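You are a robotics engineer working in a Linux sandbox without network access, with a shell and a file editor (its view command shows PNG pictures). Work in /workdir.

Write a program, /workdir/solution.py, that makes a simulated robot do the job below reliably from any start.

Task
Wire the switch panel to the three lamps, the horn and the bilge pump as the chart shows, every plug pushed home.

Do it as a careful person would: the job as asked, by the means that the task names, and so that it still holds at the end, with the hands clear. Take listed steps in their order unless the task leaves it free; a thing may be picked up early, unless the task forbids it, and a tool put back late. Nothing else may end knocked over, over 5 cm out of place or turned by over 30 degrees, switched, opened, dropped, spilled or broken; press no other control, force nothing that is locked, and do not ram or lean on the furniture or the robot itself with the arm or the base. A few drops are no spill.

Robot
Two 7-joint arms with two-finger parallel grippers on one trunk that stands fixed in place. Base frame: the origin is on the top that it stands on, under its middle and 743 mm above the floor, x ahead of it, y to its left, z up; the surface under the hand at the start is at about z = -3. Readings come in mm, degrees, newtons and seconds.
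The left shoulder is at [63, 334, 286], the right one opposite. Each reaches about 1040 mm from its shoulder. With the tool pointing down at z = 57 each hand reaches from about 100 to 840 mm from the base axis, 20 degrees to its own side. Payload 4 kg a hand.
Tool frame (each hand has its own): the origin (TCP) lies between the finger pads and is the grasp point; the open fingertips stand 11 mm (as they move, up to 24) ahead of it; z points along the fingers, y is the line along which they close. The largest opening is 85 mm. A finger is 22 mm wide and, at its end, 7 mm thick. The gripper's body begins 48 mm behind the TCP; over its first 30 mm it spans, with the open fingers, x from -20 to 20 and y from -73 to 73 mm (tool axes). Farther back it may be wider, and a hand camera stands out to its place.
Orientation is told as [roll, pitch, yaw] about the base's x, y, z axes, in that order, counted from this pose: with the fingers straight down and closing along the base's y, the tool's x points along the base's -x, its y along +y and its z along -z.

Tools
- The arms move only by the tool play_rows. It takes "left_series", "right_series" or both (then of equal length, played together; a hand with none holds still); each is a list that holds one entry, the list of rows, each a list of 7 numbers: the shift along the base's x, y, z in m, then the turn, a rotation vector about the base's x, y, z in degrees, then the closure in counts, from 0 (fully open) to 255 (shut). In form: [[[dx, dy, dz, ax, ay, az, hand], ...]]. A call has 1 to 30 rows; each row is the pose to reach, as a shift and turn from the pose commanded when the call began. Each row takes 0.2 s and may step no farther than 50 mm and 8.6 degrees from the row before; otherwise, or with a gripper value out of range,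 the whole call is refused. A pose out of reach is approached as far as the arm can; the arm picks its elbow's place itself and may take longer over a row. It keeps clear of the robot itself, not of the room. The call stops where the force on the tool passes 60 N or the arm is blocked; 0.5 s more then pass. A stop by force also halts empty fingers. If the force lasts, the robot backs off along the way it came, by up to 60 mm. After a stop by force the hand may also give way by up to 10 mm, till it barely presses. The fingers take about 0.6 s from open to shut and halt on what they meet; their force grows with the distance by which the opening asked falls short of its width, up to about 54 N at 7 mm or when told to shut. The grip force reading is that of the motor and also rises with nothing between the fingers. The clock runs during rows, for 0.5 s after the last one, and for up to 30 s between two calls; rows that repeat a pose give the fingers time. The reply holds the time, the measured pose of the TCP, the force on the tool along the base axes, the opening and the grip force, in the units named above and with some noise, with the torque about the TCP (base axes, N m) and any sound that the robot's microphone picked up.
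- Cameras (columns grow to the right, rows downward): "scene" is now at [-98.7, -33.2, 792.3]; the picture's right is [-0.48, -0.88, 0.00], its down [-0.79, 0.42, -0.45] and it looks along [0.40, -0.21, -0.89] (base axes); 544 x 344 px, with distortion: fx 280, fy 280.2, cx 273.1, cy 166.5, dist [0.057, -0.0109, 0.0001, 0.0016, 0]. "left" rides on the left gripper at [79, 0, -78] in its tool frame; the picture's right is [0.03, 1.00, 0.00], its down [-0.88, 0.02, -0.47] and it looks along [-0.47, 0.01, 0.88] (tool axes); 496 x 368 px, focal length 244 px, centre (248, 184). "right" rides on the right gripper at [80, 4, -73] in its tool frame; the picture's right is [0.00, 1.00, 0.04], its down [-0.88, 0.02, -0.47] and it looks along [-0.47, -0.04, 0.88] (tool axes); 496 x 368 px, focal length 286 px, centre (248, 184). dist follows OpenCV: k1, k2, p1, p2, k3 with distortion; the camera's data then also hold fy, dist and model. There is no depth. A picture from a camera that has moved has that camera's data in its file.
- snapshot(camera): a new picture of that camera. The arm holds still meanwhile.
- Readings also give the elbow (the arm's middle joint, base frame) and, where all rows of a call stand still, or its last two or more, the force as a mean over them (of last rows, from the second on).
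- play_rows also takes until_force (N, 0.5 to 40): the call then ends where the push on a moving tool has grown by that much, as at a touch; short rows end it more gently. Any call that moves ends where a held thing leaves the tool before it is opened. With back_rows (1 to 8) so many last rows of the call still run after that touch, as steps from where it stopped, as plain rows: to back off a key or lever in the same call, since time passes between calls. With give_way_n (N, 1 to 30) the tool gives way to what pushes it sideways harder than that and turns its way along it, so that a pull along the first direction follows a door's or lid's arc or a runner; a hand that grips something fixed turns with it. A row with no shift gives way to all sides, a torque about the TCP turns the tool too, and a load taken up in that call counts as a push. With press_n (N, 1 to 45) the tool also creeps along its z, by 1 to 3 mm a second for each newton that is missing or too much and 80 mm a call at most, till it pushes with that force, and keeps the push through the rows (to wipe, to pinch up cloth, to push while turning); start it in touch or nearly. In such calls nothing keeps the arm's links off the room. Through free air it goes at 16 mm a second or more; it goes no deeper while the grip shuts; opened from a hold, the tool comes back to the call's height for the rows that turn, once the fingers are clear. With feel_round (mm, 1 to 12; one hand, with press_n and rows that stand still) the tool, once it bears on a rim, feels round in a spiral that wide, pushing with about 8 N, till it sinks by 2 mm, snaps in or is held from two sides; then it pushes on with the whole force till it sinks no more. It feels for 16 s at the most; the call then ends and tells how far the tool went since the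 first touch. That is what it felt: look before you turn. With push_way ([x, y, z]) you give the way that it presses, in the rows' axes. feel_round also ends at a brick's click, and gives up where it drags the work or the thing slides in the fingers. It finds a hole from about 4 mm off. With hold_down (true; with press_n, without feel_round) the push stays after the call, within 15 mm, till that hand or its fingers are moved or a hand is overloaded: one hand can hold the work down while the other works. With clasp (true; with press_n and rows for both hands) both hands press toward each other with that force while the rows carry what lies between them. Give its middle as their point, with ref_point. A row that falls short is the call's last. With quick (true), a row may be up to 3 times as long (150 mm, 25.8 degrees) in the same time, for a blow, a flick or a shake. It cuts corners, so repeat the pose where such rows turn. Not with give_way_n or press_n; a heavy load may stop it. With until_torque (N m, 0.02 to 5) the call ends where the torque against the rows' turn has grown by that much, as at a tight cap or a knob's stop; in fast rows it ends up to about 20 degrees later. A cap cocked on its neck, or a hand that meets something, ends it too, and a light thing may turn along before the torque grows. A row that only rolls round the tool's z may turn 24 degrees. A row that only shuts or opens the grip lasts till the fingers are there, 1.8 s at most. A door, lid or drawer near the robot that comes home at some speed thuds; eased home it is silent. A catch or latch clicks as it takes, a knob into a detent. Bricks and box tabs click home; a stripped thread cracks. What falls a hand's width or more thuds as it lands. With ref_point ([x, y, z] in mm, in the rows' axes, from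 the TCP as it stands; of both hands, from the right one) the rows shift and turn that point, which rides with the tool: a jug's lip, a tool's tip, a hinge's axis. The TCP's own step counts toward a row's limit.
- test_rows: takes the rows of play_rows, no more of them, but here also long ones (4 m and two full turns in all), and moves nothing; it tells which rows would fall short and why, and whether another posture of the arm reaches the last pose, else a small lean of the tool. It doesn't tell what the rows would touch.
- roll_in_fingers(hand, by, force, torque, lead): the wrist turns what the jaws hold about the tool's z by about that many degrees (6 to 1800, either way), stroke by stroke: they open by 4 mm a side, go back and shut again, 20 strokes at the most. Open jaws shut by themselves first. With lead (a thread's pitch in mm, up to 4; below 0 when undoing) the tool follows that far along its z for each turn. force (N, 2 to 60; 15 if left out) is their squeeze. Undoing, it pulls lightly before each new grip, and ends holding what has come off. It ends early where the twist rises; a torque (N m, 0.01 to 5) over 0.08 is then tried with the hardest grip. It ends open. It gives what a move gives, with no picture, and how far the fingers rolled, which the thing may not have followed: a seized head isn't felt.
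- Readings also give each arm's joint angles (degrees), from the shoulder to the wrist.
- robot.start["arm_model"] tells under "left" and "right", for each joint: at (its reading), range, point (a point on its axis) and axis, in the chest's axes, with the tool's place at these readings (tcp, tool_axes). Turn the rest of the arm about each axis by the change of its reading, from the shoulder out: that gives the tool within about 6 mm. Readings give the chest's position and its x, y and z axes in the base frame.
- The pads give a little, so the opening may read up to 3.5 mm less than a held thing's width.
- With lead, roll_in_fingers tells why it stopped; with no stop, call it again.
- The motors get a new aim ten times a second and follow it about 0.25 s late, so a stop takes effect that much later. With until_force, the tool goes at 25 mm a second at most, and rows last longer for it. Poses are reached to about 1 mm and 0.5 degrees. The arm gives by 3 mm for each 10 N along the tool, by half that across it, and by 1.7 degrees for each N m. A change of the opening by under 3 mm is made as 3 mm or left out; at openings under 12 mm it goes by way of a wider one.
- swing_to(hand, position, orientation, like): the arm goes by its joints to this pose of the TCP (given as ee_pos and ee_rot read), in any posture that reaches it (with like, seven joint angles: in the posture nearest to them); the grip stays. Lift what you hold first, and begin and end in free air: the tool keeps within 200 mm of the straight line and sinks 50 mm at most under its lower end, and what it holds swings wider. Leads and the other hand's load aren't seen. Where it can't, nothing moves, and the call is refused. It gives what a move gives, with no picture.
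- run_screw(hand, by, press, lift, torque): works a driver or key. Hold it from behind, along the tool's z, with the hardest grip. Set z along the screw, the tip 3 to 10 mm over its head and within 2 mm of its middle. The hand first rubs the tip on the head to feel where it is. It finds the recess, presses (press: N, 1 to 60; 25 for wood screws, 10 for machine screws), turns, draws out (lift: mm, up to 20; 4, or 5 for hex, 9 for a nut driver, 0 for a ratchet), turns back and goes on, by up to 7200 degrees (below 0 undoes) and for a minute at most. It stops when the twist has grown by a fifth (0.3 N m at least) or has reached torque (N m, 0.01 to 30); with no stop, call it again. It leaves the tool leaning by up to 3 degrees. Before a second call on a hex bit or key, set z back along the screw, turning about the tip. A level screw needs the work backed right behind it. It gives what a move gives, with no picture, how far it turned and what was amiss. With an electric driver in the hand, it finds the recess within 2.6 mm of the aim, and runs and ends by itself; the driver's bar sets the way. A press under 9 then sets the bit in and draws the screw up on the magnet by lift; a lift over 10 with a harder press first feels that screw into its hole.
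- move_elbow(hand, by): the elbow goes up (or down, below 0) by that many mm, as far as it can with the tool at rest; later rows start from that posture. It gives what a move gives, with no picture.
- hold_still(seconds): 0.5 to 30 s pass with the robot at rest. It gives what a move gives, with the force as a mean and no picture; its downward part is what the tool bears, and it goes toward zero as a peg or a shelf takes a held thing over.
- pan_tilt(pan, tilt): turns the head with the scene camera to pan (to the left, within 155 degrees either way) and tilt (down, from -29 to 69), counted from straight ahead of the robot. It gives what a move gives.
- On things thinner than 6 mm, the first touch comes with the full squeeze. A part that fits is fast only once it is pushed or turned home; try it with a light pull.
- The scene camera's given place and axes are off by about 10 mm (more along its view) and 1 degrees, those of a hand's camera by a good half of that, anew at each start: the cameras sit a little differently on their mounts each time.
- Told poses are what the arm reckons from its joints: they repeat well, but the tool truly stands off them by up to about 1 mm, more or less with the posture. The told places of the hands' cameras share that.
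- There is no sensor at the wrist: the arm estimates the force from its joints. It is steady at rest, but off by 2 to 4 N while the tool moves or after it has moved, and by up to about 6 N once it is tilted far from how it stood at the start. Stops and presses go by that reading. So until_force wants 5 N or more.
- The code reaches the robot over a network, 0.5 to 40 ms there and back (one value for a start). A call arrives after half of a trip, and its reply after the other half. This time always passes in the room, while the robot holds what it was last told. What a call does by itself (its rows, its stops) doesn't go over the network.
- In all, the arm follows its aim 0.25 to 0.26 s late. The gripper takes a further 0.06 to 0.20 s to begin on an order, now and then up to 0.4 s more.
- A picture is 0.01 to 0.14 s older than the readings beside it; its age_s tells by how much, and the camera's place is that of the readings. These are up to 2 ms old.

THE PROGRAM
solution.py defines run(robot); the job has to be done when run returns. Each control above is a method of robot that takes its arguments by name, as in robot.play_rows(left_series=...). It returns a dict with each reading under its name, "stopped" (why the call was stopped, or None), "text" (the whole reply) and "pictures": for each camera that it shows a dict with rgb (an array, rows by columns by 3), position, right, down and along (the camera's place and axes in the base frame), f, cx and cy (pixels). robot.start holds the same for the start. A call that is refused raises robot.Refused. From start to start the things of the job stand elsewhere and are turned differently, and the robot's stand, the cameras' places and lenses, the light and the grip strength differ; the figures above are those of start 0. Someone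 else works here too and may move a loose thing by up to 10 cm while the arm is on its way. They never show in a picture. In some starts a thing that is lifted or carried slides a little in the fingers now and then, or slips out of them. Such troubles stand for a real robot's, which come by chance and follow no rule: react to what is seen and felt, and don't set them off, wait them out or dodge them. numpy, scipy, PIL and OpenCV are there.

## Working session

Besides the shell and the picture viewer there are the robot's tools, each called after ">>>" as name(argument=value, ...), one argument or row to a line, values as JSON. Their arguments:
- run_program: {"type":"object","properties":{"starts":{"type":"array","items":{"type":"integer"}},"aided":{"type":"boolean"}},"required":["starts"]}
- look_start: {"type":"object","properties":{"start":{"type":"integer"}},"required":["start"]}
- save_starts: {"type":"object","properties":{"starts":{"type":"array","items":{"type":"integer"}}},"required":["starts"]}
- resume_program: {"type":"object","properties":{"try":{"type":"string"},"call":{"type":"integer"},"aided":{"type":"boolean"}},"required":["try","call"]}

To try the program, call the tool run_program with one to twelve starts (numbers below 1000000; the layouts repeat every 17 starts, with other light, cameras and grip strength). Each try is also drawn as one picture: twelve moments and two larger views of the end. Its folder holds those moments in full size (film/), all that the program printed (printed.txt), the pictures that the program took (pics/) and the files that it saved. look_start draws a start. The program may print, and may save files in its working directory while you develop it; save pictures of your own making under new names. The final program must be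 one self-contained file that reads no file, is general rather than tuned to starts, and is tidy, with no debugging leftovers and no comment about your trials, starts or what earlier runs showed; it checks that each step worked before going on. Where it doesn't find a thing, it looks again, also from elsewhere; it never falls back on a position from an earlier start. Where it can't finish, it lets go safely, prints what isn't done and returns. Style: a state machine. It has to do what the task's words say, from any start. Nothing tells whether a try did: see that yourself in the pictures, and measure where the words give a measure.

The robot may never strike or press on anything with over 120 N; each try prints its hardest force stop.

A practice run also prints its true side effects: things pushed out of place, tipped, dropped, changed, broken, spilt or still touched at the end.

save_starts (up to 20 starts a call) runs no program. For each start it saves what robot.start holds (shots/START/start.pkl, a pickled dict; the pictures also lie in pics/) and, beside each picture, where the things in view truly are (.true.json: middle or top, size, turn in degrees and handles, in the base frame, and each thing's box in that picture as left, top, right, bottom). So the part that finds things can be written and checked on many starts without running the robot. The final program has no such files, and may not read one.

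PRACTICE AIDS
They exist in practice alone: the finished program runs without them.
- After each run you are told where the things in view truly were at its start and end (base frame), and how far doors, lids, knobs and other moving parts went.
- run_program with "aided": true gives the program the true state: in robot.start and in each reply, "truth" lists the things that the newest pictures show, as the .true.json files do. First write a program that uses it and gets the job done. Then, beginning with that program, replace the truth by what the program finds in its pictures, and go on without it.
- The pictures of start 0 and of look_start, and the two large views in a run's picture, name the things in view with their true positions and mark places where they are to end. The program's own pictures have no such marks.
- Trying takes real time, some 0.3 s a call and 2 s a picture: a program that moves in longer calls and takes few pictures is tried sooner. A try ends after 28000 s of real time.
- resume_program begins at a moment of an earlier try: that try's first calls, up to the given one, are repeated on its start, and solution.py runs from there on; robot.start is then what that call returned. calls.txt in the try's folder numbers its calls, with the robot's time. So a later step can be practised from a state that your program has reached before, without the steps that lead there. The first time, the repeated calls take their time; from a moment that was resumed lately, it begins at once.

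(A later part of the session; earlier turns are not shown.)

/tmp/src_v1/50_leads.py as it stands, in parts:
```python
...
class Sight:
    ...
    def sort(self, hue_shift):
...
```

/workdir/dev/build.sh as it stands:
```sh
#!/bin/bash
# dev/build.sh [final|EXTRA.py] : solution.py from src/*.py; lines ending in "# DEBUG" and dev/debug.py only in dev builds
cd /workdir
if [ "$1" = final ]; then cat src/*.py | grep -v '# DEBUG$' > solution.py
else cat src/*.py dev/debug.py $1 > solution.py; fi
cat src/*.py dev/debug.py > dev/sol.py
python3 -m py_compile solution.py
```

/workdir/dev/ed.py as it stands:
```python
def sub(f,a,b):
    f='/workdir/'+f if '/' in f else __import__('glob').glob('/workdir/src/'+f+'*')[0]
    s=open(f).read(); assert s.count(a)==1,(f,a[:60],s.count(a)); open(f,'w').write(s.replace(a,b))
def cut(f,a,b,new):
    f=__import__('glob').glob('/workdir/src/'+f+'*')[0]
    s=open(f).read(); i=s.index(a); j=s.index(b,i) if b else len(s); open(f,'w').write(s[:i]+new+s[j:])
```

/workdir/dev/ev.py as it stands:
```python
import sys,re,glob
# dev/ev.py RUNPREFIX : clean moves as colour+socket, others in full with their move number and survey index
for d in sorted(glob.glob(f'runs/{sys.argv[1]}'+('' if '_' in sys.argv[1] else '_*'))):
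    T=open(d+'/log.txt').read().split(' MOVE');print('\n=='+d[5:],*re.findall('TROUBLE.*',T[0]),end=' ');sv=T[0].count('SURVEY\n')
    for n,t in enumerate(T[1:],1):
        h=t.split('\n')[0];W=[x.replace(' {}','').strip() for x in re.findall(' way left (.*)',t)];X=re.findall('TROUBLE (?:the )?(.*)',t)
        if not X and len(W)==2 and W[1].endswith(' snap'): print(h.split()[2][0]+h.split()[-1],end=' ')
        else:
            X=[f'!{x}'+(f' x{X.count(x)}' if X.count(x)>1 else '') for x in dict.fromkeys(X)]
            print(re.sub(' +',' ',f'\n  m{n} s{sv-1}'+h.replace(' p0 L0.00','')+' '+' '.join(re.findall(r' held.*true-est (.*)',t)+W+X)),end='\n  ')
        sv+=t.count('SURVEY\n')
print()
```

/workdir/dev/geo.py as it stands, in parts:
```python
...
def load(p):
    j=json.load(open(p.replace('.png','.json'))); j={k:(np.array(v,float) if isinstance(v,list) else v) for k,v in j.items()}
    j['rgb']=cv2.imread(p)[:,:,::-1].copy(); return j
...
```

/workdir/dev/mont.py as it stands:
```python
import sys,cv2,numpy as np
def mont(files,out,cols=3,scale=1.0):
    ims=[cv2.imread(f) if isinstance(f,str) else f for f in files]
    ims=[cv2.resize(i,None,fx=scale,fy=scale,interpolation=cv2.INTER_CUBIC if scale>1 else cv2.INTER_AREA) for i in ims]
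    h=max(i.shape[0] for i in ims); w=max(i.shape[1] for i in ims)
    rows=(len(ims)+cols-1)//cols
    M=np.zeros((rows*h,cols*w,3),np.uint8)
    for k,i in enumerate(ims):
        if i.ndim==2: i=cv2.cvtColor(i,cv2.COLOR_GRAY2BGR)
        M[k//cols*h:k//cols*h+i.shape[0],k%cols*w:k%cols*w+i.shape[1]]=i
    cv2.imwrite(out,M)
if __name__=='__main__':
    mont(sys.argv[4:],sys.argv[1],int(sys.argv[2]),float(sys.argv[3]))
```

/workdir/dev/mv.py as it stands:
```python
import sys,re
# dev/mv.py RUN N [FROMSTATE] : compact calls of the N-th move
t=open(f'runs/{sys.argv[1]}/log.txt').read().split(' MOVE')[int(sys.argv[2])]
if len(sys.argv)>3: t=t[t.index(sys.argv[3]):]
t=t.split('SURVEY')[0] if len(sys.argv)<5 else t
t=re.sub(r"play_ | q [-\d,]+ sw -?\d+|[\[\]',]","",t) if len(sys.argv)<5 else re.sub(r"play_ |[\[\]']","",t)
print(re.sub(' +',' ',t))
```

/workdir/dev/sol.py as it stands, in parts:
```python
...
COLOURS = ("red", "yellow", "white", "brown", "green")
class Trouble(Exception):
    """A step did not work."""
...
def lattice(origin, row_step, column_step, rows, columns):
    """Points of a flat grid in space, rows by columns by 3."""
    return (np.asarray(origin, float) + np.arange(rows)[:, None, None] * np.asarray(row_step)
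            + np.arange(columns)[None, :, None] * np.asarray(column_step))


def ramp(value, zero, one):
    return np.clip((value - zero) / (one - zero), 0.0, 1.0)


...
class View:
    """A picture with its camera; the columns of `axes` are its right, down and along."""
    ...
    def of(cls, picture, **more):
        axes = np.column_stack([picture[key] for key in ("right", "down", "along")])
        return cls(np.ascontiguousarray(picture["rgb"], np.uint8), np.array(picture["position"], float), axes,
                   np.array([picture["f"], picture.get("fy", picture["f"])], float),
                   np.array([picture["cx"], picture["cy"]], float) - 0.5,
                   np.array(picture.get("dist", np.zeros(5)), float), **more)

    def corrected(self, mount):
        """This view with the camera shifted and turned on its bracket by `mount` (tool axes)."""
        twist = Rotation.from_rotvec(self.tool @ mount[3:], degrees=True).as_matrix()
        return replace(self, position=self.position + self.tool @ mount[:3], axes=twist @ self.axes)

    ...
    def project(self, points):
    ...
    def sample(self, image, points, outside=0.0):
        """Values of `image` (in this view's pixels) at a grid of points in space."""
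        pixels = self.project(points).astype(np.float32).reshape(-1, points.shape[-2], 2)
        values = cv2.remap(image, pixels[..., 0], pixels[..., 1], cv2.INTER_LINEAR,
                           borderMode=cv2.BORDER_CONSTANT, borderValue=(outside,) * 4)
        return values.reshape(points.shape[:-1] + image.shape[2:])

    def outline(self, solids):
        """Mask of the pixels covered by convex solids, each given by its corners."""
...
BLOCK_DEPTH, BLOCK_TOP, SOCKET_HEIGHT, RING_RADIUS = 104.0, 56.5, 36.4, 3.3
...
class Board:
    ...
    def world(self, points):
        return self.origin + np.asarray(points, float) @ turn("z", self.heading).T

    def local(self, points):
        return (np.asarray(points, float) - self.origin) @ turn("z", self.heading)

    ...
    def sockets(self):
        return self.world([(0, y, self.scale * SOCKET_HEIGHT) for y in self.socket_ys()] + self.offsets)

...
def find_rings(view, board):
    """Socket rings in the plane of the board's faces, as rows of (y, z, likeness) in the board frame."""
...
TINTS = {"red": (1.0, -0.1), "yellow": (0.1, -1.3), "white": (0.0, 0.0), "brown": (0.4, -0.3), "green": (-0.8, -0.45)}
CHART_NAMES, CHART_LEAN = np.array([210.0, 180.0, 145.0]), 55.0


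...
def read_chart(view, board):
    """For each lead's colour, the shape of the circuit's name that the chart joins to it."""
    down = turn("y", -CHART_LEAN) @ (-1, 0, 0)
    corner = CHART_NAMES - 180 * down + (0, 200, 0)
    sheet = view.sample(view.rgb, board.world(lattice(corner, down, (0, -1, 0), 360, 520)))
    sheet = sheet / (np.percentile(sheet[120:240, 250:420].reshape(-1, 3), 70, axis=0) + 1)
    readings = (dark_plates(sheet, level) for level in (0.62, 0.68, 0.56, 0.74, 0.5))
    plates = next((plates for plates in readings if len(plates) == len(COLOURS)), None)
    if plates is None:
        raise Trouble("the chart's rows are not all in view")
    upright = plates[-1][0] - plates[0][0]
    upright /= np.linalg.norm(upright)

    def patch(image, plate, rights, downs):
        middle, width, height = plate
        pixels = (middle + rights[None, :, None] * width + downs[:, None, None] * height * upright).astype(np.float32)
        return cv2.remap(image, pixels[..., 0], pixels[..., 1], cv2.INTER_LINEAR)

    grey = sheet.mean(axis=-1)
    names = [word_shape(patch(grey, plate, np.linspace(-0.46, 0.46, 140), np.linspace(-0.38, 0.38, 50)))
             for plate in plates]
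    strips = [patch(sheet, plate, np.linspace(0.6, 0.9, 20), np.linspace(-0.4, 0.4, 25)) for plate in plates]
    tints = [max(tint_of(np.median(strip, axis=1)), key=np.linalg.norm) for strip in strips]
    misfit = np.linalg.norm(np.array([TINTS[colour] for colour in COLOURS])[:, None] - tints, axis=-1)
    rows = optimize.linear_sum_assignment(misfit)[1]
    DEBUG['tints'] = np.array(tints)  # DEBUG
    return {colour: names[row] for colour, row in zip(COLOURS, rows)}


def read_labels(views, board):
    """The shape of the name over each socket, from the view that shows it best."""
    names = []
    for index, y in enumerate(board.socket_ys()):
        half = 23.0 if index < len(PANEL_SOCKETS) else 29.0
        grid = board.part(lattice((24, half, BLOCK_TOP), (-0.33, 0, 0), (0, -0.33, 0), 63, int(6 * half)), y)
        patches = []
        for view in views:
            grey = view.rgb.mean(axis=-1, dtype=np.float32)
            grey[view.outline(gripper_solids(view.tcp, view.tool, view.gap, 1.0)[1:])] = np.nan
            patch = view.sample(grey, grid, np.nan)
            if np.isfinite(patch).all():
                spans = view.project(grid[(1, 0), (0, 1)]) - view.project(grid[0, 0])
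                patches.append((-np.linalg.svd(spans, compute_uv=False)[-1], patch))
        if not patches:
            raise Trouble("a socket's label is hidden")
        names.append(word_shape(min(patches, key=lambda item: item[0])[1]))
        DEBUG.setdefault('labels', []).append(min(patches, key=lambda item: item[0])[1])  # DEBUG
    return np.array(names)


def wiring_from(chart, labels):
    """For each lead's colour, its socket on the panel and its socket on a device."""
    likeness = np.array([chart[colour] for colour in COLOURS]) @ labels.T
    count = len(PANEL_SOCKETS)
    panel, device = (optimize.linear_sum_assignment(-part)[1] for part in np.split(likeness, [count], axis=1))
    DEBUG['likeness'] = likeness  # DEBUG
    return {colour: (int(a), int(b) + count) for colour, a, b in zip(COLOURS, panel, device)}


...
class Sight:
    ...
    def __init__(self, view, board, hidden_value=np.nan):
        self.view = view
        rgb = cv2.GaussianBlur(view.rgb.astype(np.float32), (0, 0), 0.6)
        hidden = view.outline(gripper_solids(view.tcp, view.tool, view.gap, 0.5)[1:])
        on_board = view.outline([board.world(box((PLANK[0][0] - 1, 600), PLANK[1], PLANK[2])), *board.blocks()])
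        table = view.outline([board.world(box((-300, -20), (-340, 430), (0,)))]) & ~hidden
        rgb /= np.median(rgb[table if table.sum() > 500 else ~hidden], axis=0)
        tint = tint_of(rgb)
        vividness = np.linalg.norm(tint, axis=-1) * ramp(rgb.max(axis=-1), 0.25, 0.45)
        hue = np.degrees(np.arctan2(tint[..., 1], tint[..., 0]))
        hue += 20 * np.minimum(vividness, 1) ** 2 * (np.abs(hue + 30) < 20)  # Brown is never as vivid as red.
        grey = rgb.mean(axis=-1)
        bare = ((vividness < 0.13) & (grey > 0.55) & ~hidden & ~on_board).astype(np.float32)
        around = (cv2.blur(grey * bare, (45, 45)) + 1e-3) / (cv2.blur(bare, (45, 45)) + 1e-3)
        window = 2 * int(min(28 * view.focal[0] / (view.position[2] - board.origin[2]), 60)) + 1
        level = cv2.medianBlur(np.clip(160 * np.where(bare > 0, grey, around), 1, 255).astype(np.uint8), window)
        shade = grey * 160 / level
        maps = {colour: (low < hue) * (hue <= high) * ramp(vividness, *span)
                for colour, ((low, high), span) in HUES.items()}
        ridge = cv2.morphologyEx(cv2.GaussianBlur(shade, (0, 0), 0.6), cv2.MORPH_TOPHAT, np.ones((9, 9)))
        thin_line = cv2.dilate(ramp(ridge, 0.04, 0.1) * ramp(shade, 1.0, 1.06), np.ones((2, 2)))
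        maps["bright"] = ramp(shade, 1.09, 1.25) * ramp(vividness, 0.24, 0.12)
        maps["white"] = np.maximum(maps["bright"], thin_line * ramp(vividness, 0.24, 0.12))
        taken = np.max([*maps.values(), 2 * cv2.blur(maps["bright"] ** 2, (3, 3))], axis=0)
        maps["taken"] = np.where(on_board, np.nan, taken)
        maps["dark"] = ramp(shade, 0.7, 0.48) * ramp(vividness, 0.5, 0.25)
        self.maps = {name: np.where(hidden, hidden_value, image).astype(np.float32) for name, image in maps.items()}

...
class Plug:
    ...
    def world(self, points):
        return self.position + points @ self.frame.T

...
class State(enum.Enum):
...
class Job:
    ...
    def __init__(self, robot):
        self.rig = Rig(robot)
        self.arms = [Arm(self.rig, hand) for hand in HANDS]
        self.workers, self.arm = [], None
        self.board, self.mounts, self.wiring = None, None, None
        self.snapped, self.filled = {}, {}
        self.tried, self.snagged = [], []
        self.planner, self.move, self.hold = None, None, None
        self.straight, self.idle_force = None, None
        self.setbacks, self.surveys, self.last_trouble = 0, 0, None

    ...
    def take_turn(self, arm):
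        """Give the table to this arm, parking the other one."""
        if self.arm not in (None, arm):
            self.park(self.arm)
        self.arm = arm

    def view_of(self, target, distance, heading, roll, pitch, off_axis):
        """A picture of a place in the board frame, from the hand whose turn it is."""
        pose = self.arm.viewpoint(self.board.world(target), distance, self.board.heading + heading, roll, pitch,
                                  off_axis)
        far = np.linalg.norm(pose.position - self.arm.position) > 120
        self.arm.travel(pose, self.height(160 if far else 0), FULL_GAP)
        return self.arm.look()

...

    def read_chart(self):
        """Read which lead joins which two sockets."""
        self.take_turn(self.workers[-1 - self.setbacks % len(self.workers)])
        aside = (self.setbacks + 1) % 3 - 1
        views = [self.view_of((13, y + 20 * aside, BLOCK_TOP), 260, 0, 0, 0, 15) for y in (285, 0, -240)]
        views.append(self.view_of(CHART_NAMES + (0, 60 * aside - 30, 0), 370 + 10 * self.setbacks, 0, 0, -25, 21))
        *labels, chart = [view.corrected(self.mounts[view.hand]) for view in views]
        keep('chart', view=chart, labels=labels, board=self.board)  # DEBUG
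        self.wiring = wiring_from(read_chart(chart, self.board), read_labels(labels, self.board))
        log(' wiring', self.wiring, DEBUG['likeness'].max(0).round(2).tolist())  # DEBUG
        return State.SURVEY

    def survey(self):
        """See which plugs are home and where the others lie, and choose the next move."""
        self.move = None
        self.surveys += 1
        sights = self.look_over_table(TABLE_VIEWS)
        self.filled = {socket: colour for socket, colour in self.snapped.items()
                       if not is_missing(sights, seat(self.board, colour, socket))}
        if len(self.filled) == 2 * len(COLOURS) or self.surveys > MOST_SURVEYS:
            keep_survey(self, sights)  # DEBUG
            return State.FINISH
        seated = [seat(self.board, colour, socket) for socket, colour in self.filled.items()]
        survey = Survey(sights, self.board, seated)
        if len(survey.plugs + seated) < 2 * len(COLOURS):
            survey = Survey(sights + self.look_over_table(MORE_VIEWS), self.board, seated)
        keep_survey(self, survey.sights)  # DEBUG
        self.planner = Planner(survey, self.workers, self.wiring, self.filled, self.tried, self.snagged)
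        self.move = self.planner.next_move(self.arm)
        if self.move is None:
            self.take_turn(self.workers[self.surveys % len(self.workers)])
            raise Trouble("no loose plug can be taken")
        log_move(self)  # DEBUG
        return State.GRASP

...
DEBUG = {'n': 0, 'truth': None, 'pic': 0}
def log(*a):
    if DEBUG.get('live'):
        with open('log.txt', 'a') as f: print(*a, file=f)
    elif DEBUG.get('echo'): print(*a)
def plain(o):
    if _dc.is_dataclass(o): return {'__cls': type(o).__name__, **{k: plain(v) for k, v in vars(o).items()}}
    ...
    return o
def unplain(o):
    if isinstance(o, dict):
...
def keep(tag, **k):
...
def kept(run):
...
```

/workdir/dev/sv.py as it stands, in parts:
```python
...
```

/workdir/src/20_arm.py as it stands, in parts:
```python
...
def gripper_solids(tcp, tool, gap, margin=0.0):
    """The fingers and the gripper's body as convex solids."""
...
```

View /workdir/view/sv.png

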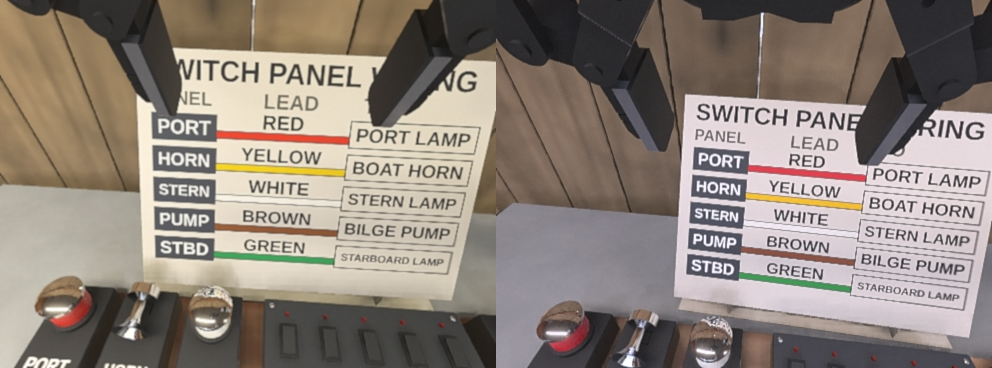

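```bash
cd /workdir && cat > dev/t_chart2.py <<'EOF'
import sys,glob,pickle,os;sys.path.insert(0,'dev')
from sol import *
import sol
C=pickle.load(open('view/charts.pkl','rb')) if os.path.exists('view/charts.pkl') else {}
for d in sorted(glob.glob('runs/0*_start*')):
    if int(d[5:8])>=15 and d not in C and os.path.exists(d+'/kept.pkl'): C[d]=plain([k for k in kept(d) if k['tag']=='chart'])
pickle.dump(C,open('view/charts.pkl','wb'))
T=[];L=[];n=0
for d,K in C.items():
    for k in unplain(K):
        n+=1
        try:
            w=wiring_from(read_chart(k['view'],k['board']),read_labels(k['labels'],k['board']))
            if [w[c] for c in COLOURS]!=[(i,i+5) for i in range(5)]: print(d,'WRONG',w);continue
            T.append(DEBUG['tints']);l=DEBUG['likeness'];m=np.tile(np.eye(5,dtype=bool),2);L.append((l[m].min(),l[~m].max()))
        except Trouble as t: print(d,t)
np.set_printoptions(precision=2);T=np.array(T);print(n,'min\n',T.min(0).T,'\nmean\n',T.mean(0).T,'\nmax\n',T.max(0).T);L=np.array(L);print('right min',np.sort(L[:,0])[:4],'wrong max',np.sort(L[:,1])[-4:]);print('red-brown',np.sort(T[:,0,0]-T[:,3,0])[:4])
EOF
python3 dev/t_chart2.py; python3 dev/ev.py 023 | grep -v '^ *$' | grep -E '^==|!|felt' | cut -c1-170 | sed 's/ L0\.[0-9]*//g'
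```

```text
runs/015_start6 the chart's rows are not all in view
runs/023_start17014 WRONG {'red': (3, 8), 'yellow': (1, 6), 'white': (2, 7), 'brown': (0, 5), 'green': (4, 9)}
runs/023_start340006 the chart's rows are not all in view
45 min
 [[ 0.83  0.01 -0.09  0.31 -0.92]
 [-0.4  -1.58 -0.03 -0.39 -0.58]] 
mean
 [[ 0.97  0.11 -0.03  0.37 -0.77]
 [-0.09 -1.21  0.02 -0.26 -0.43]] 
max
 [[ 1.14  0.24  0.01  0.43 -0.63]
 [ 0.16 -0.88  0.08 -0.16 -0.34]]
right min [0.82 0.82 0.83 0.83] wrong max [0.47 0.47 0.49 0.51]
red-brown [0.48 0.52 0.52 0.53]
==023_start170008 TROUBLE the panel's sockets are not where they were expected 
==023_start17014 
 m7 s6 -4.3 l b(-107,88,21 h-81 p0) w16 a-4 g26 r0 p0 c1.7 -> 0 11.7 11.9 felt 11.7 !brown plug did not snap home
==023_start1705 
==023_start34000 
==023_start340006 TROUBLE the chart's rows are not all in view r5 r0 
==023_start51001 
==023_start510010 
 m6 s5 -5.0 r g(-194,-18,11 h89 p2) w16 a0 g30 r0 p2 c1.0 -> 4 3.8 3.7 4.0 4.0 3.5 !green plug did not snap home
 m12 s11 0.8 r y(-52,286,8 h18 p-2) w16 a-4 g27 r0 p-2 c0.8 -> 1 !fingers met something on the way down
==023_start680002 
==023_start6807 
==023_start850004 
==023_start85009 
 m9 s8 -4.1 r w(-185,-40,9 h-76 p4) w16 a-0 g30 r0 p9 c1.9 -> 2 !socket is out of reach with this hold
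 m10 s9 -5.5 r w(-191,27,12 h-83 p9) w16 a-4 g30 r0 p9 c0.5 -> 2 7.8 -6.3 -6.4 -6.2 -5.2 !white plug did not snap home
==023_start935016 
```

```bash
cd /workdir && for r in 023_start510010 023_start85009 023_start17014; do grep -E '^ (MOVE|held|fit)' runs/$r/log.txt | awk '/MOVE/{m++} /fit/{f++} /held/{h++; printf "m%d:c%d,h%d ", m, f-1, h-1} END{print ""}'; done; python3 dev/mv.py 023_start510010 6 | sed -n '/ held/,/way left 3.7/p' | cut -c1-110 | sed -e 's/ q [-0-9,]* sw [0-9]*//' | head -24;  python3 dev/mv.py 023_start85009 10 | sed -n '/ held/,/way left -6.3/p' | cut -c1-110 | sed -e 's/ q [-0-9,]* sw [0-9]*//' | head -22
```

```text
m3:c2,h0 m4:c3,h1 m5:c4,h2 m6:c5,h3 m7:c6,h4 m10:c9,h5 m11:c10,h6 m13:c12,h7 m14:c13,h8 m17:c16,h9 m18:c17,h10 
m2:c1,h0 m3:c2,h1 m5:c4,h2 m6:c5,h3 m8:c7,h4 m10:c9,h5 m11:c10,h6 m12:c11,h7 m13:c12,h8 m14:c13,h9 m15:c14,h10 
m3:c2,h0 m4:c3,h1 m5:c4,h2 m7:c6,h3 m8:c7,h4 m9:c8,h5 m10:c9,h6 m14:c13,h7 m16:c15,h8 m18:c17,h9 m19:c18,h10 
 held -0.3 0. 19.1 seen dx -5.8 L0.61 
FIND_HOLE
 #229 t382.8 r 384.0 -174.5 54.1 -0.2 0.0 -2.7 F 0.4 1.0 1.5 g 16.0 
 #230 t383.7 r 386.6 -174.7 54.0 -0.3 0.0 -2.7 F -0.8 0.8 1.1 g 15.6 
 #231 t384.7 r 389.6 -174.7 54.1 0.2 0.0 -2.7 F -0.4 -0.2 1.6 g 15.6 
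 #232 t385.6 r 391.5 -174.9 53.6 0.2 0.0 -3.2 F 0.2 -0.4 0.5 g 15.6 
 #233 t386.6 r 392.7 -174.9 53.8 -0.3 0.3 -2.4 F -3.2 1.9 2.1 g 15.6 
 #234 t387.5 r 392.8 -174.8 53.6 0.1 0.4 -2.7 F -5.9 1.4 2.8 g 15.6 
 #235 t393.1 r 392.9 -174.7 55.6 0.1 0.2 -2.8 F -7.5 0.9 8.3 g 15.6 
 way left 3.8 {}
PUSH
 #236 t394.0 r 393.1 -174.8 55.8 0.1 0.8 -2.6 F -14.1 1.7 5.9 g 15.6 
 #237 t394.9 r 393.0 -174.7 55.7 -0.1 0.5 -2.6 F -22.6 2.5 6.1 g 15.6 
 #238 t395.9 r 393.1 -174.6 55.8 -0.1 0.7 -2.9 F -28.4 0.7 7.4 g 15.6 
 #239 t396.8 r 393.1 -174.8 55.8 0.1 0.8 -2.7 F -35.2 4.5 5.1 g 15.6 
 #240 t397.8 r 393.1 -174.4 55.8 -0.2 0.8 -3.2 F -35.7 1.7 3.3 g 15.6 
 #241 t398.7 r 393.0 -174.5 55.7 0.2 0.4 -3.5 F -35.3 1.4 2.9 g 15.6 
 #242 t399.6 r 393.1 -174.5 55.9 0.0 0.8 -3.3 F -36.4 1.1 2.7 g 15.6 
 #243 t400.6 r 393.0 -174.5 55.8 0.1 0.5 -3.3 F -37.5 2.3 0.0 g 15.6 
 #244 t402.0 r 393.0 -174.6 55.7 0.0 0.5 -3.4 F -0.2 1.5 2.2 g 15.6 stopped in row 2 (right hand): the arm was
 #245 t403.0 r 393.1 -174.6 55.8 0.0 0.6 -3.3 F 0.4 1.4 1.6 g 15.6 
 way left 3.7 
 held -3. 0. 20.4 seen dx -0.2 L0.38 
FIND_HOLE
 #341 t587.0 r 393.1 -7.5 51.5 -0.4 0.3 0.9 F -0.5 0.4 0.1 g 15.6 
 #342 t587.8 r 392.8 -6.4 51.7 0.2 -0.3 0.9 F -0.6 0.9 -0.2 g 15.6 
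 #343 t588.5 r 393.1 -7.7 51.6 0.1 0.3 1.4 F -0.4 1.2 0.1 g 15.6 
 #344 t589.5 r 395.6 -6.5 51.3 -0.3 -0.3 0.9 F -0.6 0.7 0.4 g 15.6 
 #345 t590.4 r 397.1 -7.3 50.9 0.1 0.5 0.9 F -2.2 0.9 -0.3 g 15.6 
 #346 t591.4 r 397.1 -7.1 50.4 0.0 0.4 1.3 F -5.5 -0.3 0.1 g 15.6 
 #347 t596.9 r 398.0 -6.4 54.2 0.1 -0.1 1.3 F -6.5 -0.1 7.9 g 15.6 
 way left 7.8 {}
PUSH
 #348 t597.8 r 398.2 -6.5 54.4 0.1 0.5 1.5 F -12.2 -0.7 8.2 g 15.6 
 #349 t598.8 r 398.5 -6.0 54.7 -0.4 0.9 1.0 F -18.8 -0.3 5.7 g 15.6 
 #350 t599.7 r 402.5 -6.7 55.9 0.1 -0.2 0.9 F -20.0 -2.2 6.0 g 15.6 
 #351 t600.6 r 402.7 -6.8 56.1 0.0 0.1 1.1 F -25.7 -2.5 5.8 g 15.6 
 #352 t601.6 r 403.0 -6.8 56.1 -0.1 0.6 1.3 F -31.0 -0.5 4.8 g 15.6 
 #353 t602.5 r 405.0 -6.5 55.6 -0.1 0.4 1.2 F -34.7 -0.8 3.3 g 15.6 
 #354 t603.5 r 408.6 -6.6 55.1 0.0 0.4 1.3 F -34.6 0.6 1.3 g 15.6 
 #355 t604.4 r 412.4 -6.8 54.8 0.0 -0.1 1.1 F -34.3 -1.0 -0.3 g 15.6 
 #356 t605.4 r 412.5 -6.7 54.8 0.0 0.1 1.0 F -36.6 -1.7 0.4 g 15.6 
 #357 t606.3 r 412.6 -6.7 54.9 0.0 0.3 1.0 F -37.6 -1.8 0.3 g 15.6 
 #358 t607.2 r 412.6 -6.7 54.9 0.0 0.5 0.9 F -38.4 -2.9 1.0 g 15.6 
```

```bash
cd /workdir && cat > dev/crop.py <<'EOF'
import sys; sys.path.insert(0,'dev')
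from sol import *
# dev/crop.py RUN:TAG:INDEX ... -> view/sv.png: 2x crops about the fingers
I=[];C={}
for a in sys.argv[1:]:
    r,tag,i=a.split(':');C[r]=C.get(r) or kept('runs/'+r);v=[k for k in C[r] if k['tag']==tag][int(i)]['view']
    x,y=v.project(v.tcp+v.tool[:,2]*(19 if tag=='held' else 77));h=60
    I.append(cv2.resize(cv2.getRectSubPix(v.rgb,(2*h,2*h),(float(x),float(y)))[::-1,::-1],None,fx=2,fy=2,interpolation=cv2.INTER_CUBIC))
n=min(len(I),6);I+=[0*I[0]]*(-len(I)%n)
cv2.imwrite('view/sv.png',np.vstack([np.hstack(I[j:j+n]) for j in range(0,len(I),n)])[...,::-1])
EOF
python3 dev/crop.py 023_start510010:close:5 023_start85009:close:9 023_start17014:close:6 021_start173:close:3 023_start85009:close:10 023_start510010:close:6 023_start510010:held:3 023_start85009:held:5 023_start17014:held:3 021_start173:held:3 023_start85009:held:6 023_start510010:held:4
```

```text
(no output)
```

View /workdir/view/sv.png

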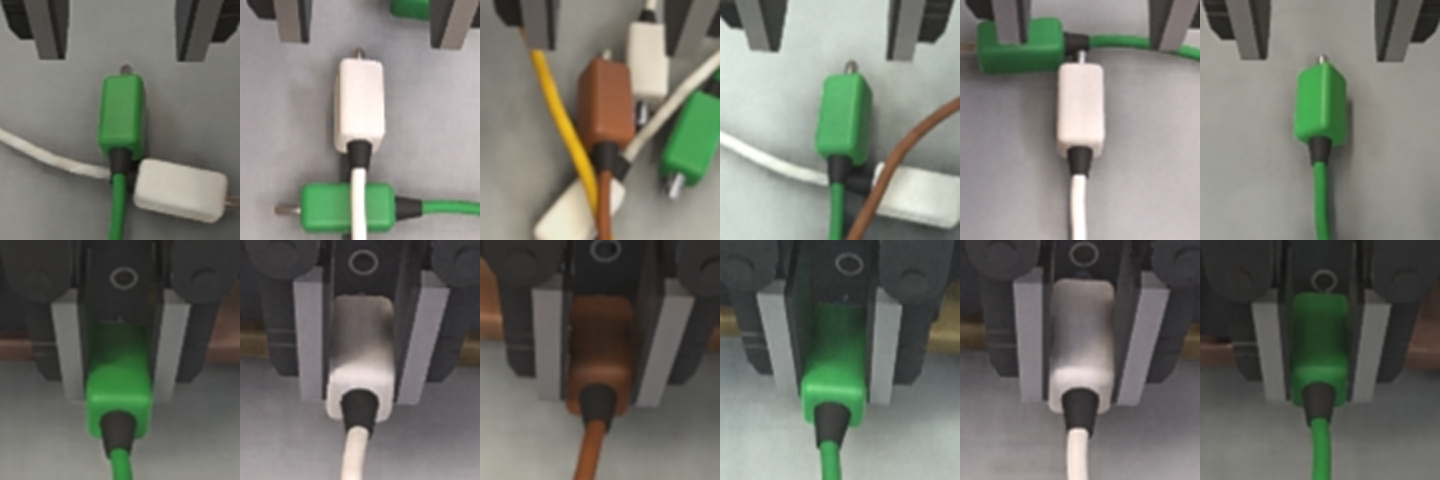

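```bash
cd /workdir && grep -h TROUBLE runs/01[5-9]*/log.txt runs/02*/log.txt | sed -E 's/(red|green|white|brown|yellow|left|right)/X/g; s/[0-9.]+ mm/N mm/' | sort | uniq -c | sort -rn; cat src/35_sockets.py | sed -n 1,60p; sed -n '1,/READ_CHART/p' runs/023_start170008/log.txt | cut -c1-150 | grep -v '^   #' | head -14;  python3 dev/sv.py 023_start340006:chart:0 023_start340006:chart:1 015_start6:chart:0
```

```text
     31 TROUBLE no loose plug can be taken
     14 TROUBLE the panel's sockets are not where they were expected
     14 TROUBLE the fingers closed to N mm, not on the X lead alone
     12 TROUBLE the cord holds the plug back
     12 TROUBLE the X hand did not get there
      8 TROUBLE the fingers met something on the way down
      6 TROUBLE the X plug did not snap home
      2 TROUBLE the socket is out of reach with this hold
      2 TROUBLE the chart's rows are not all in view
      1 TROUBLE the X lead slipped out of the fingers


# ---------------------------------------------------------------------------- the sockets

def find_rings(view, board):
    """Socket rings in the plane of the board's faces, as rows of (y, z, likeness) in the board frame."""
    step, top, left = 0.5, 85.0, 460.0
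    grid = board.world(lattice((0, left, top), (0, 0, -step), (0, -step, 0), 180, 1660))
    grey = view.rgb.mean(axis=-1, dtype=np.float32)
    grey[view.outline(gripper_solids(view.tcp, view.tool, view.gap, 2.0)[1:])] = 255
    face = cv2.GaussianBlur(view.sample(grey, grid, 255.0), (0, 0), 0.8)
    radius = np.hypot(*np.mgrid[-15:16, -15:16]) * step
    match = np.zeros(face.shape, np.float32)
    for size in RING_RADIUS * np.array([0.9, 1.05, 1.2]):
        ring = 1.2 * np.exp(-((radius - size) / 0.9) ** 2) - ramp(radius, size - 0.3, size - 1.6)
        match[15:-15, 15:-15] = np.maximum(
            match[15:-15, 15:-15], cv2.matchTemplate(face, ring.astype(np.float32), cv2.TM_CCOEFF_NORMED))
    window = np.ones((25, 25), np.uint8)
    brightest = cv2.dilate(cv2.blur(face, (5, 5)), window)
    match[(brightest > 1.7 * cv2.medianBlur(face.astype(np.uint8), 25)) | (brightest > 200)] = 0
    rings = []
    for row, column in np.argwhere((match == cv2.dilate(match, window)) & (match > 0.5)):
        weight = np.maximum(match[row - 3:row + 4, column - 3:column + 4] - 0.6 * match[row, column], 0)
        down, right = np.array(ndimage.center_of_mass(weight)) - 3 + (row, column)
        rings.append((left - right * step, top - down * step, match[row, column]))
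    return np.reshape(rings, (-1, 3))


def sight_sockets(view, board, slack):
    """The pixels of the sockets in a view, by socket; all of them may lie `slack` off their expected places."""
    rings = find_rings(view, board)
    best, top = {}, 0.0
    for stretch in 1 + np.linspace(-1, 1, 11) * slack / 240:
        misses = rings[None, :, :2] - board.local(board.sockets())[:, None, 1:] * (stretch, 1)
        for shift in misses[np.linalg.norm(misses, axis=-1) < slack]:
            distance = np.linalg.norm((misses - shift) / (4 + slack / 6, 3 + slack / 10), axis=-1)
            pairs = {socket: row.argmin() for socket, row in enumerate(distance) if row.min() < 1}
            score = sum(1 - 0.2 * distance[pair] for pair in pairs.items()) - 0.3 * np.linalg.norm(shift) / slack
            if score > top:
                best, top = pairs, score
    return {socket: view.project(board.world((0, *rings[ring, :2]))) for socket, ring in best.items()}


def first_sighting(view, rough):
    """The pixels of the sockets in a view of the panel, for a board whose place is only roughly known."""
    panel = set(range(len(PANEL_SOCKETS)))
    boards = [replace(rough, origin=rough.world((depth, 0, 0))) for depth in (0, -20, 20, -40, 40, -60)]
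    for pixels in (sight_sockets(view, board, 60) for board in boards):
        if panel <= set(pixels):
            return {socket: pixels[socket] for socket in panel}
    raise Trouble("the panel's sockets are not where they were expected")


def adjust(rough, sightings):
    """Fit the board and the hand cameras' mounts to the sightings, each an uncorrected view with its pixels.

    Returns the board, the mounts by hand and the typical miss in pixels.
    """
    offsets = [(0.1, 0.3, 0.1)] * len(PANEL_SOCKETS) + [(0.7, 2.0, 0.7)] * len(DEVICE_SOCKETS)
    spread = np.concatenate([(25, 25, 10, 3, 0.06), np.ravel(offsets), np.tile((6, 6, 9, 0.6, 0.6, 0.6), 2),
LOCATE
CALIBRATE
TROUBLE the panel's sockets are not where they were expected
RECOVER
LOCATE
CALIBRATE
 sockets [0, 1, 2, 3, 4]
 sockets [1, 2, 3, 4]
 sockets [0, 1, 2, 3, 4]
 sockets [1, 2, 3, 4, 8]
 sockets [0, 1, 2, 3, 7]
 sockets [0, 1, 2, 3, 4, 7, 8]
 sockets [3, 4, 8, 9]
 sockets [0, 1, 2, 3, 4, 7]
```

View /workdir/view/sv.png

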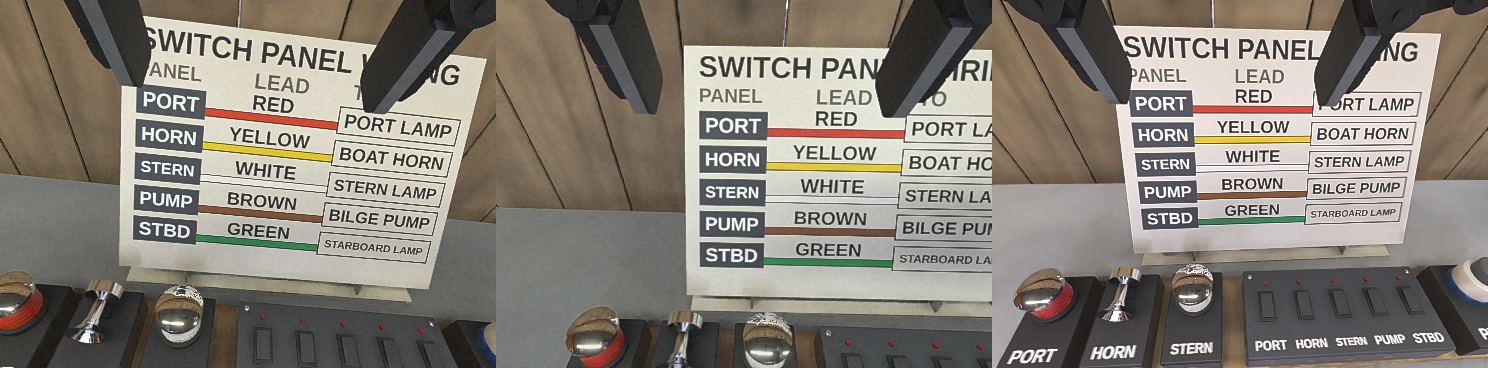

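```bash
cd /workdir && cat > /tmp/e6.py <<'EOF'
import sys; sys.path.insert(0,'dev')
from ed import *
sub('40','''    sheet = view.sample(view.rgb, board.world(lattice(corner, down, (0, -1, 0), 360, 520)))
    sheet = sheet / (np.percentile(sheet[120:240, 250:420].reshape(-1, 3), 70, axis=0) + 1)
''','''    grid = board.world(lattice(corner, down, (0, -1, 0), 360, 520))
    sheet = view.sample(view.rgb, grid)
    sheet = sheet / (np.percentile(sheet[120:240, 250:420].reshape(-1, 3), 70, axis=0) + 1)
    sheet[view.sample(behind_fingers(view, 1.0).astype(np.float32), grid) > 0.5] = 1.0
''')
sub('40','''    rows = optimize.linear_sum_assignment(misfit)[1]
    DEBUG['tints'] = np.array(tints)  # DEBUG
''','''    order, rows = optimize.linear_sum_assignment(misfit)
    DEBUG['tints'] = np.array(tints)  # DEBUG
    if (misfit.argmin(axis=0)[rows] != order).any():
        raise Trouble("the chart's colours cannot be told apart")
''')
sub('40','view.outline(gripper_solids(view.tcp, view.tool, view.gap, 1.0)[1:])','behind_fingers(view, 1.0)')
sub('35','view.outline(gripper_solids(view.tcp, view.tool, view.gap, 2.0)[1:])','behind_fingers(view, 2.0)')
sub('50','view.outline(gripper_solids(view.tcp, view.tool, view.gap, 0.5)[1:])','behind_fingers(view, 0.5)')
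sub('40','''    return {colour: (int(a), int(b) + count) for colour, a, b in zip(COLOURS, panel, device)}''','''    sockets = np.column_stack([panel, device + count])
    if np.take_along_axis(likeness, sockets, axis=1).min() < SAME_WORD:
        raise Trouble("the chart's names do not match the sockets' labels")
    return dict(zip(COLOURS, map(tuple, sockets.tolist())))''')
sub('40','''CHART_NAMES, CHART_LEAN = np.array([210.0, 180.0, 145.0]), 55.0
''','''# About where the chart's column of names stands in the board frame, and how steeply the chart rises.
CHART_NAMES, CHART_LEAN = np.array([210.0, 180.0, 145.0]), 55.0
SAME_WORD = 0.66  # The least correlation between two prints of one word.
''')
cut('70','    def read_chart(self):','    def survey(self):','''    def read_chart(self):
        """Read which lead joins which two sockets, until two looks from different places agree."""
        self.take_turn(self.workers[-1 - self.setbacks // 3 % len(self.workers)])
        looks = len(self.chart_readings) + self.setbacks
        aside = (looks + 1) % 3 - 1
        views = [self.view_of((13, y + 20 * aside, BLOCK_TOP), 260, 0, 0, 0, 15) for y in (-240, 0, 285)]
        views.append(self.view_of(CHART_NAMES + (0, 50 * aside - 20, 0), 370 + 15 * (looks % 5), 0, 0, -32, 14))
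        *labels, chart = [view.corrected(self.mounts[view.hand]) for view in views]
        keep('chart', view=chart, labels=labels, board=self.board)  # DEBUG
        wiring = wiring_from(read_chart(chart, self.board), read_labels(labels, self.board))
        log(' wiring', wiring, DEBUG['likeness'].max(0).round(2).tolist())  # DEBUG
        if wiring not in self.chart_readings:
            self.chart_readings.append(wiring)
            return State.READ_CHART
        self.wiring = wiring
        return State.SURVEY

''')
sub('70','''        self.snapped, self.filled = {}, {}
''','''        self.chart_readings, self.snapped, self.filled = [], {}, {}
''')
EOF
python3 /tmp/e6.py; sed -n 1,118p src/20_arm.py; ls runs/023_start170008/pics | head -12
```

```text
# ---------------------------------------------------------------------------- the arms

SHOULDERS = {"left": np.array([60.0, 330.0, 286.0]), "right": np.array([60.0, -330.0, 286.0])}
UPPER_ARM, FOREARM, WRIST_TO_TCP = 421.0, 314.4, 309.6
WRIST_RANGE = (262.0, 715.0)
FULL_GAP = 85.0
ELBOW_OUT = 55.0


def finger_reach(gap):
    """How far the fingertips stand ahead of the TCP at this opening."""
    return float(np.interp(gap, (0, 15, 31, 52, 68, 85), (24.4, 24.4, 23.6, 20.8, 16.9, 11.0)))


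def gripper_solids(tcp, tool, gap, margin=0.0):
    """The fingers and the gripper's body as convex solids."""
    half, tip = gap / 2, finger_reach(gap) + margin
    solids = [box((-38, 38), (-45, 45), (-140, -48 + margin))]
    for side in (-1, 1):
        def level(width, inner, outer, z):
            return box((-width - margin, width + margin), (side * (inner - margin), side * (outer + margin)), (z,))
        solids.append(np.vstack([level(11, half, half + 7, tip), level(11, half, half + 14, tip - 38)]))
        solids.append(np.vstack([level(14, half, half + 30, tip - 37), level(19, half / 3, 66, -72)]))
    return [tcp + corners @ tool.T for corners in solids]


def robot_solids(readings):
    """The mast and both arms as generous convex solids."""
    ball = np.vstack([np.eye(3), -np.eye(3), box(*[(-0.6, 0.6)] * 3)])
    limbs = [(np.zeros(3), 200 * UP, 80), (np.array([-30.0, 0.0, 0.0]), np.array([-600.0, 0.0, 0.0]), 150)]
    for hand in HANDS:
        shoulder, elbow = SHOULDERS[hand], np.array(readings[hand + "_elbow"])
        tcp = np.array(readings[hand + "_ee_pos"])
        ahead = (turn("xyz", *readings[hand + "_ee_rot"]) @ TOOL_DOWN)[:, 2]
        wrist = tcp - WRIST_TO_TCP * ahead
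        limbs += [(shoulder * (1, 1, 0), shoulder, 85), (shoulder, elbow, 65), (elbow, wrist, 60),
                  (wrist, tcp, 55), (tcp - 150 * ahead, tcp - 40 * ahead, 100)]
    return [np.vstack([a + radius * ball, b + radius * ball]) for a, b, radius in limbs]


def wrist_distance(hand, position, tool):
    return float(np.linalg.norm(position - WRIST_TO_TCP * tool[:, 2] - SHOULDERS[hand]))


def elbow_circle(wrist):
    """The circle on which the elbow can lie, from the shoulder: its middle, its top and its left."""
    distance = np.linalg.norm(wrist)
    line = wrist / distance
    foot = min((UPPER_ARM ** 2 - FOREARM ** 2 + distance ** 2) / (2 * distance), UPPER_ARM - 1)
    top = UP - line * line[2]
    top *= np.sqrt(UPPER_ARM ** 2 - foot ** 2) / np.linalg.norm(top)
    return line * foot, top, np.cross(top, line)


def swivel_of(hand, readings):
    """How far the elbow is swung outward from its highest place."""
    tool = turn("xyz", *readings[hand + "_ee_rot"]) @ TOOL_DOWN
    _, top, left = elbow_circle(readings[hand + "_ee_pos"] - WRIST_TO_TCP * tool[:, 2] - SHOULDERS[hand])
    elbow = readings[hand + "_elbow"] - SHOULDERS[hand]
    return heading_of((elbow @ top, elbow @ left * np.sign(SHOULDERS[hand][1])))


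def joints_for(hand, position, tool):
    """Approximate joint angles for a pose, with the elbow swung out and the wrist flipped."""
    if hand == "right":
        mirror = np.diag([1.0, -1.0, 1.0])
        position, tool = mirror @ position, mirror @ tool @ mirror
    wrist = position - WRIST_TO_TCP * tool[:, 2] - SHOULDERS["left"]
    middle, top, left = elbow_circle(wrist)
    elbow = middle + along(ELBOW_OUT)[:2] @ (top, left)
    q1, q2 = heading_of(elbow), np.degrees(np.arccos(elbow[2] / UPPER_ARM))
    forearm = turn("ZY", q1, q2).T @ (wrist - elbow)
    q3, q4 = heading_of(forearm), np.degrees(np.arccos(forearm[2] / np.linalg.norm(forearm)))
    rest = (turn("ZY", q1, q2) @ turn("ZY", q3, q4)).T @ tool
    q5, q6 = heading_of(rest[:, 2]), np.degrees(np.arccos(np.clip(rest[2, 2], -1, 1)))
    q7 = heading_of((rest[2, 0], -rest[2, 1]))
    return wrap([-q1, q2, q3, q4, q5 + 180, -q6, q7 + 180])


@dataclass
class Pose:
    position: np.ndarray
    heading: float
    roll: float = 0.0
    pitch: float = 0.0

    @property
    def axes(self):
        return tool_axes(self.heading, self.roll, self.pitch)

    def shifted(self, by):
        return replace(self, position=self.position + by)

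    def at_height(self, z):
        return replace(self, position=np.array([*self.position[:2], z]))


class Rig:
    """The robot and its latest readings."""

    def __init__(self, robot):
        self.robot = robot
        self.readings = dict(robot.start)
        self.sounds = ""

    def call(self, control, **arguments):
        try:
            reply = getattr(self.robot, control)(**arguments)
        except self.robot.Refused as refusal:
            raise Trouble(f"{control} was refused: {refusal}") from refusal
        if "clock" in reply:
            self.readings = reply
        self.sounds += str(reply.get("heard", ""))
        trace_call(control, arguments, reply)  # DEBUG
        return reply

000_left.json
000_left.png
000_right.json
000_right.png
000_scene.json
000_scene.png
001_scene.json
001_scene.png
009_scene.json
009_scene.png
014_right.json
014_right.png
```

```bash
cd /workdir && grep -c behind_fingers src/*.py; grep -q 'def behind_fingers' src/20_arm.py || python3 - <<'EOF'
import sys; sys.path.insert(0,'dev')
from ed import *
sub('20','''def robot_solids(''','''def behind_fingers(view, margin):
    """The pixels of a hand camera's view that its own fingers hide."""
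    return view.outline(gripper_solids(view.tcp, view.tool, view.gap, margin)[1:])


def robot_solids(''')
EOF
dev/build.sh && python3 dev/t_chart2.py | grep -E 'runs|right min'; python3 dev/mont.py view/sv.png 3 1 runs/023_start170008/pics/009_scene.png runs/023_start170008/pics/014_right.png $(ls runs/023_start170008/pics/*_right.png | sed -n 3p)
```

```text
src/00_head.py:0
src/10_geometry.py:0
src/20_arm.py:0
src/30_board.py:0
src/35_sockets.py:1
src/40_chart.py:2
src/50_leads.py:1
src/60_plan.py:0
src/70_job.py:0
runs/023_start17014 the chart's colours cannot be told apart
runs/023_start340006 the chart's names do not match the sockets' labels
right min [0.82 0.82 0.83 0.83] wrong max [0.47 0.47 0.49 0.51]
```

View /workdir/view/sv.png

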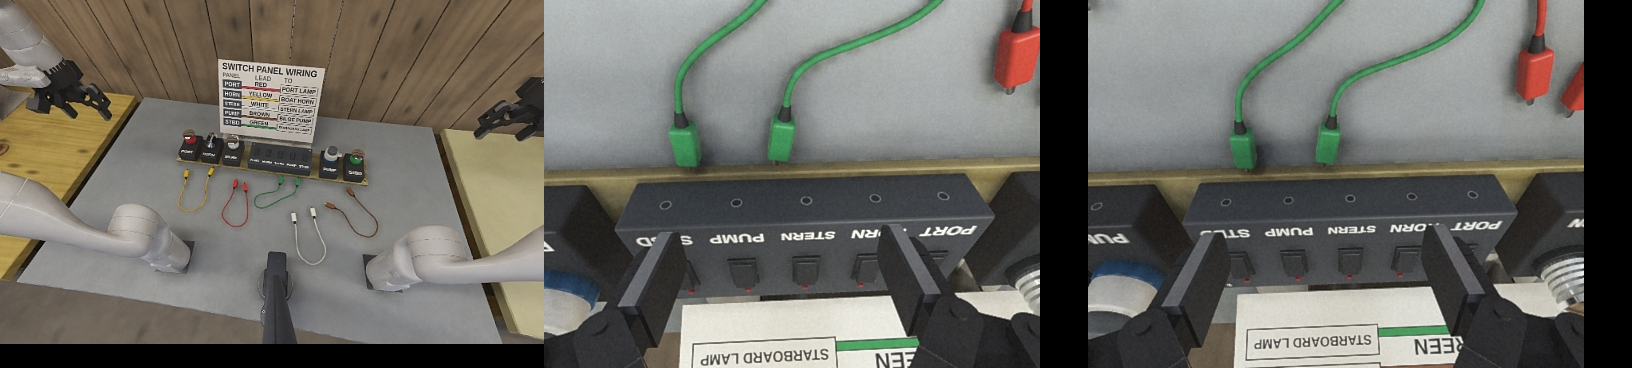

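```bash
cd /workdir && cat > dev/t_first.py <<'EOF'
import sys,json,glob;sys.path.insert(0,'dev')
from sol import *
k=[k for k in kept('runs/023_start170008') if k['tag']=='socket'][0];rough=k['board'];v0=k['view']
j=json.load(open('runs/023_start170008/pics/014_right.json'));j['rgb']=cv2.imread('runs/023_start170008/pics/014_right.png')[...,::-1].copy()
v=View.of(j,hand='right',tcp=v0.tcp+np.array(j['position'])-v0.position,tool=v0.tool,gap=v0.gap)
np.set_printoptions(precision=2)
for d in (0,-20,20):
    r=find_rings(v,replace(rough,origin=rough.world((d,0,0))));r=r[np.abs(r[:,0])<130];print(d,r[np.argsort(r[:,0])].round(2).tolist())
EOF
python3 dev/t_first.py
```

```text
0 [[-32.0, 42.2, 0.91], [14.44, 42.36, 0.88], [107.05, 42.58, 0.9]]
-20 [[-27.48, 60.08, 0.93], [12.46, 60.21, 0.89], [92.03, 60.44, 0.92]]
20 [[-36.52, 24.32, 0.9], [16.43, 24.53, 0.88], [122.06, 24.74, 0.88]]
```

```bash
cd /workdir && cat > dev/t_ringstat.py <<'EOF'
import sys,glob,pickle,os;sys.path.insert(0,'dev')
from sol import *
from multiprocessing import Pool
def one(d):
    K=kept(d);S=[k for k in K if k['tag']=='survey']
    if not S: return []
    b=S[0]['board'];out=[]
    for k in K:
        if k['tag']!='socket':continue
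        view=k['view'].corrected(S[0]['mounts'][k['view'].hand])
        step, top, left = 0.5, 85.0, 460.0
        grid = b.world(lattice((0, left, top), (0, 0, -step), (0, -step, 0), 180, 1660))
        grey = view.rgb.mean(axis=-1, dtype=np.float32);white=np.percentile(grey,75)
        grey[behind_fingers(view, 2.0)] = 255
        face = cv2.GaussianBlur(view.sample(grey, grid, 255.0), (0, 0), 0.8)
        radius = np.hypot(*np.mgrid[-15:16, -15:16]) * step
        match = np.zeros(face.shape, np.float32)
        for size in RING_RADIUS * np.array([0.9, 1.05, 1.2]):
            ring = 1.2 * np.exp(-((radius - size) / 0.9) ** 2) - ramp(radius, size - 0.3, size - 1.6)
            match[15:-15, 15:-15] = np.maximum(match[15:-15, 15:-15], cv2.matchTemplate(face, ring.astype(np.float32), cv2.TM_CCOEFF_NORMED))
        window = np.ones((25, 25), np.uint8);br = cv2.dilate(cv2.blur(face, (5, 5)), window);med=cv2.medianBlur(face.astype(np.uint8), 25)
        for r,c in np.argwhere((match == cv2.dilate(match, window)) & (match > 0.5)):
            true=np.linalg.norm(b.local(b.sockets())[:,1:]-(left-c*step,top-r*step),axis=1).min()<2.5
            out.append((true,match[r,c],br[r,c],med[r,c],white,int(d.split('start')[1])))
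    return out
if __name__=='__main__':
    A=np.array(sum(Pool(4).map(one,sorted(glob.glob('runs/01[6-9]_*')+glob.glob('runs/02*_*'))),[]),float);np.save('view/rings.npy',A)
    np.set_printoptions(precision=2)
    for t in (1,0):
        B=A[(A[:,0]==t)&(A[:,2]<200)];print(t,len(B));q=(1,10,50,90,97,99.5)
        print(' match',np.percentile(B[:,1],q));print(' ratio',np.percentile(B[:,2]/B[:,3],q));print(' share',np.percentile((B[:,2]-B[:,3])/(B[:,4]-B[:,3]+1e-3),q));print(' med/white',np.percentile(B[:,3]/B[:,4],q))
    for name,m in (('now',(A[:,2]<1.7*A[:,3])),('2.2',A[:,2]<2.2*A[:,3]),('2.2,.6',(A[:,2]<2.2*A[:,3])&(A[:,1]>.6)),('dark',(A[:,2]<0.5*(A[:,3]+A[:,4]))),('dark.6',(A[:,2]<0.5*(A[:,3]+A[:,4]))&(A[:,1]>.6))):
        m=m&(A[:,2]<200);print(name,'true',int((m*A[:,0]).sum()),'false',int((m*(1-A[:,0])).sum()))
EOF
python3 dev/t_ringstat.py
```

```text
multiprocessing.pool.RemoteTraceback: 
"""
Traceback (most recent call last):
  File "/workdir/dev/t_ringstat.py", line 5, in one
    K=kept(d);S=[k for k in K if k['tag']=='survey']
  File "/workdir/dev/sol.py", line 1807, in kept
    with open(f'{run}/kept.pkl', 'rb') as f:
         ~~~~^^^^^^^^^^^^^^^^^^^^^^^^^
FileNotFoundError: [Errno 2] No such file or directory: 'runs/018_start16/kept.pkl'
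"""

The above exception was the direct cause of the following exception:

Traceback (most recent call last):
  File "/workdir/dev/t_ringstat.py", line 27, in <module>
    A=np.array(sum(Pool(4).map(one,sorted(glob.glob('runs/01[6-9]_*')+glob.glob('runs/02*_*'))),[]),float);np.save('view/rings.npy',A)
                   ~~~~~~~~~~~^^^^^^^^^^^^^^^^^^^^^^^^^^^^^^^^^^^^^^^^^^^^^^^^^^^^^^^^^^^^^^^^^
FileNotFoundError: [Errno 2] No such file or directory: 'runs/018_start16/kept.pkl'
```

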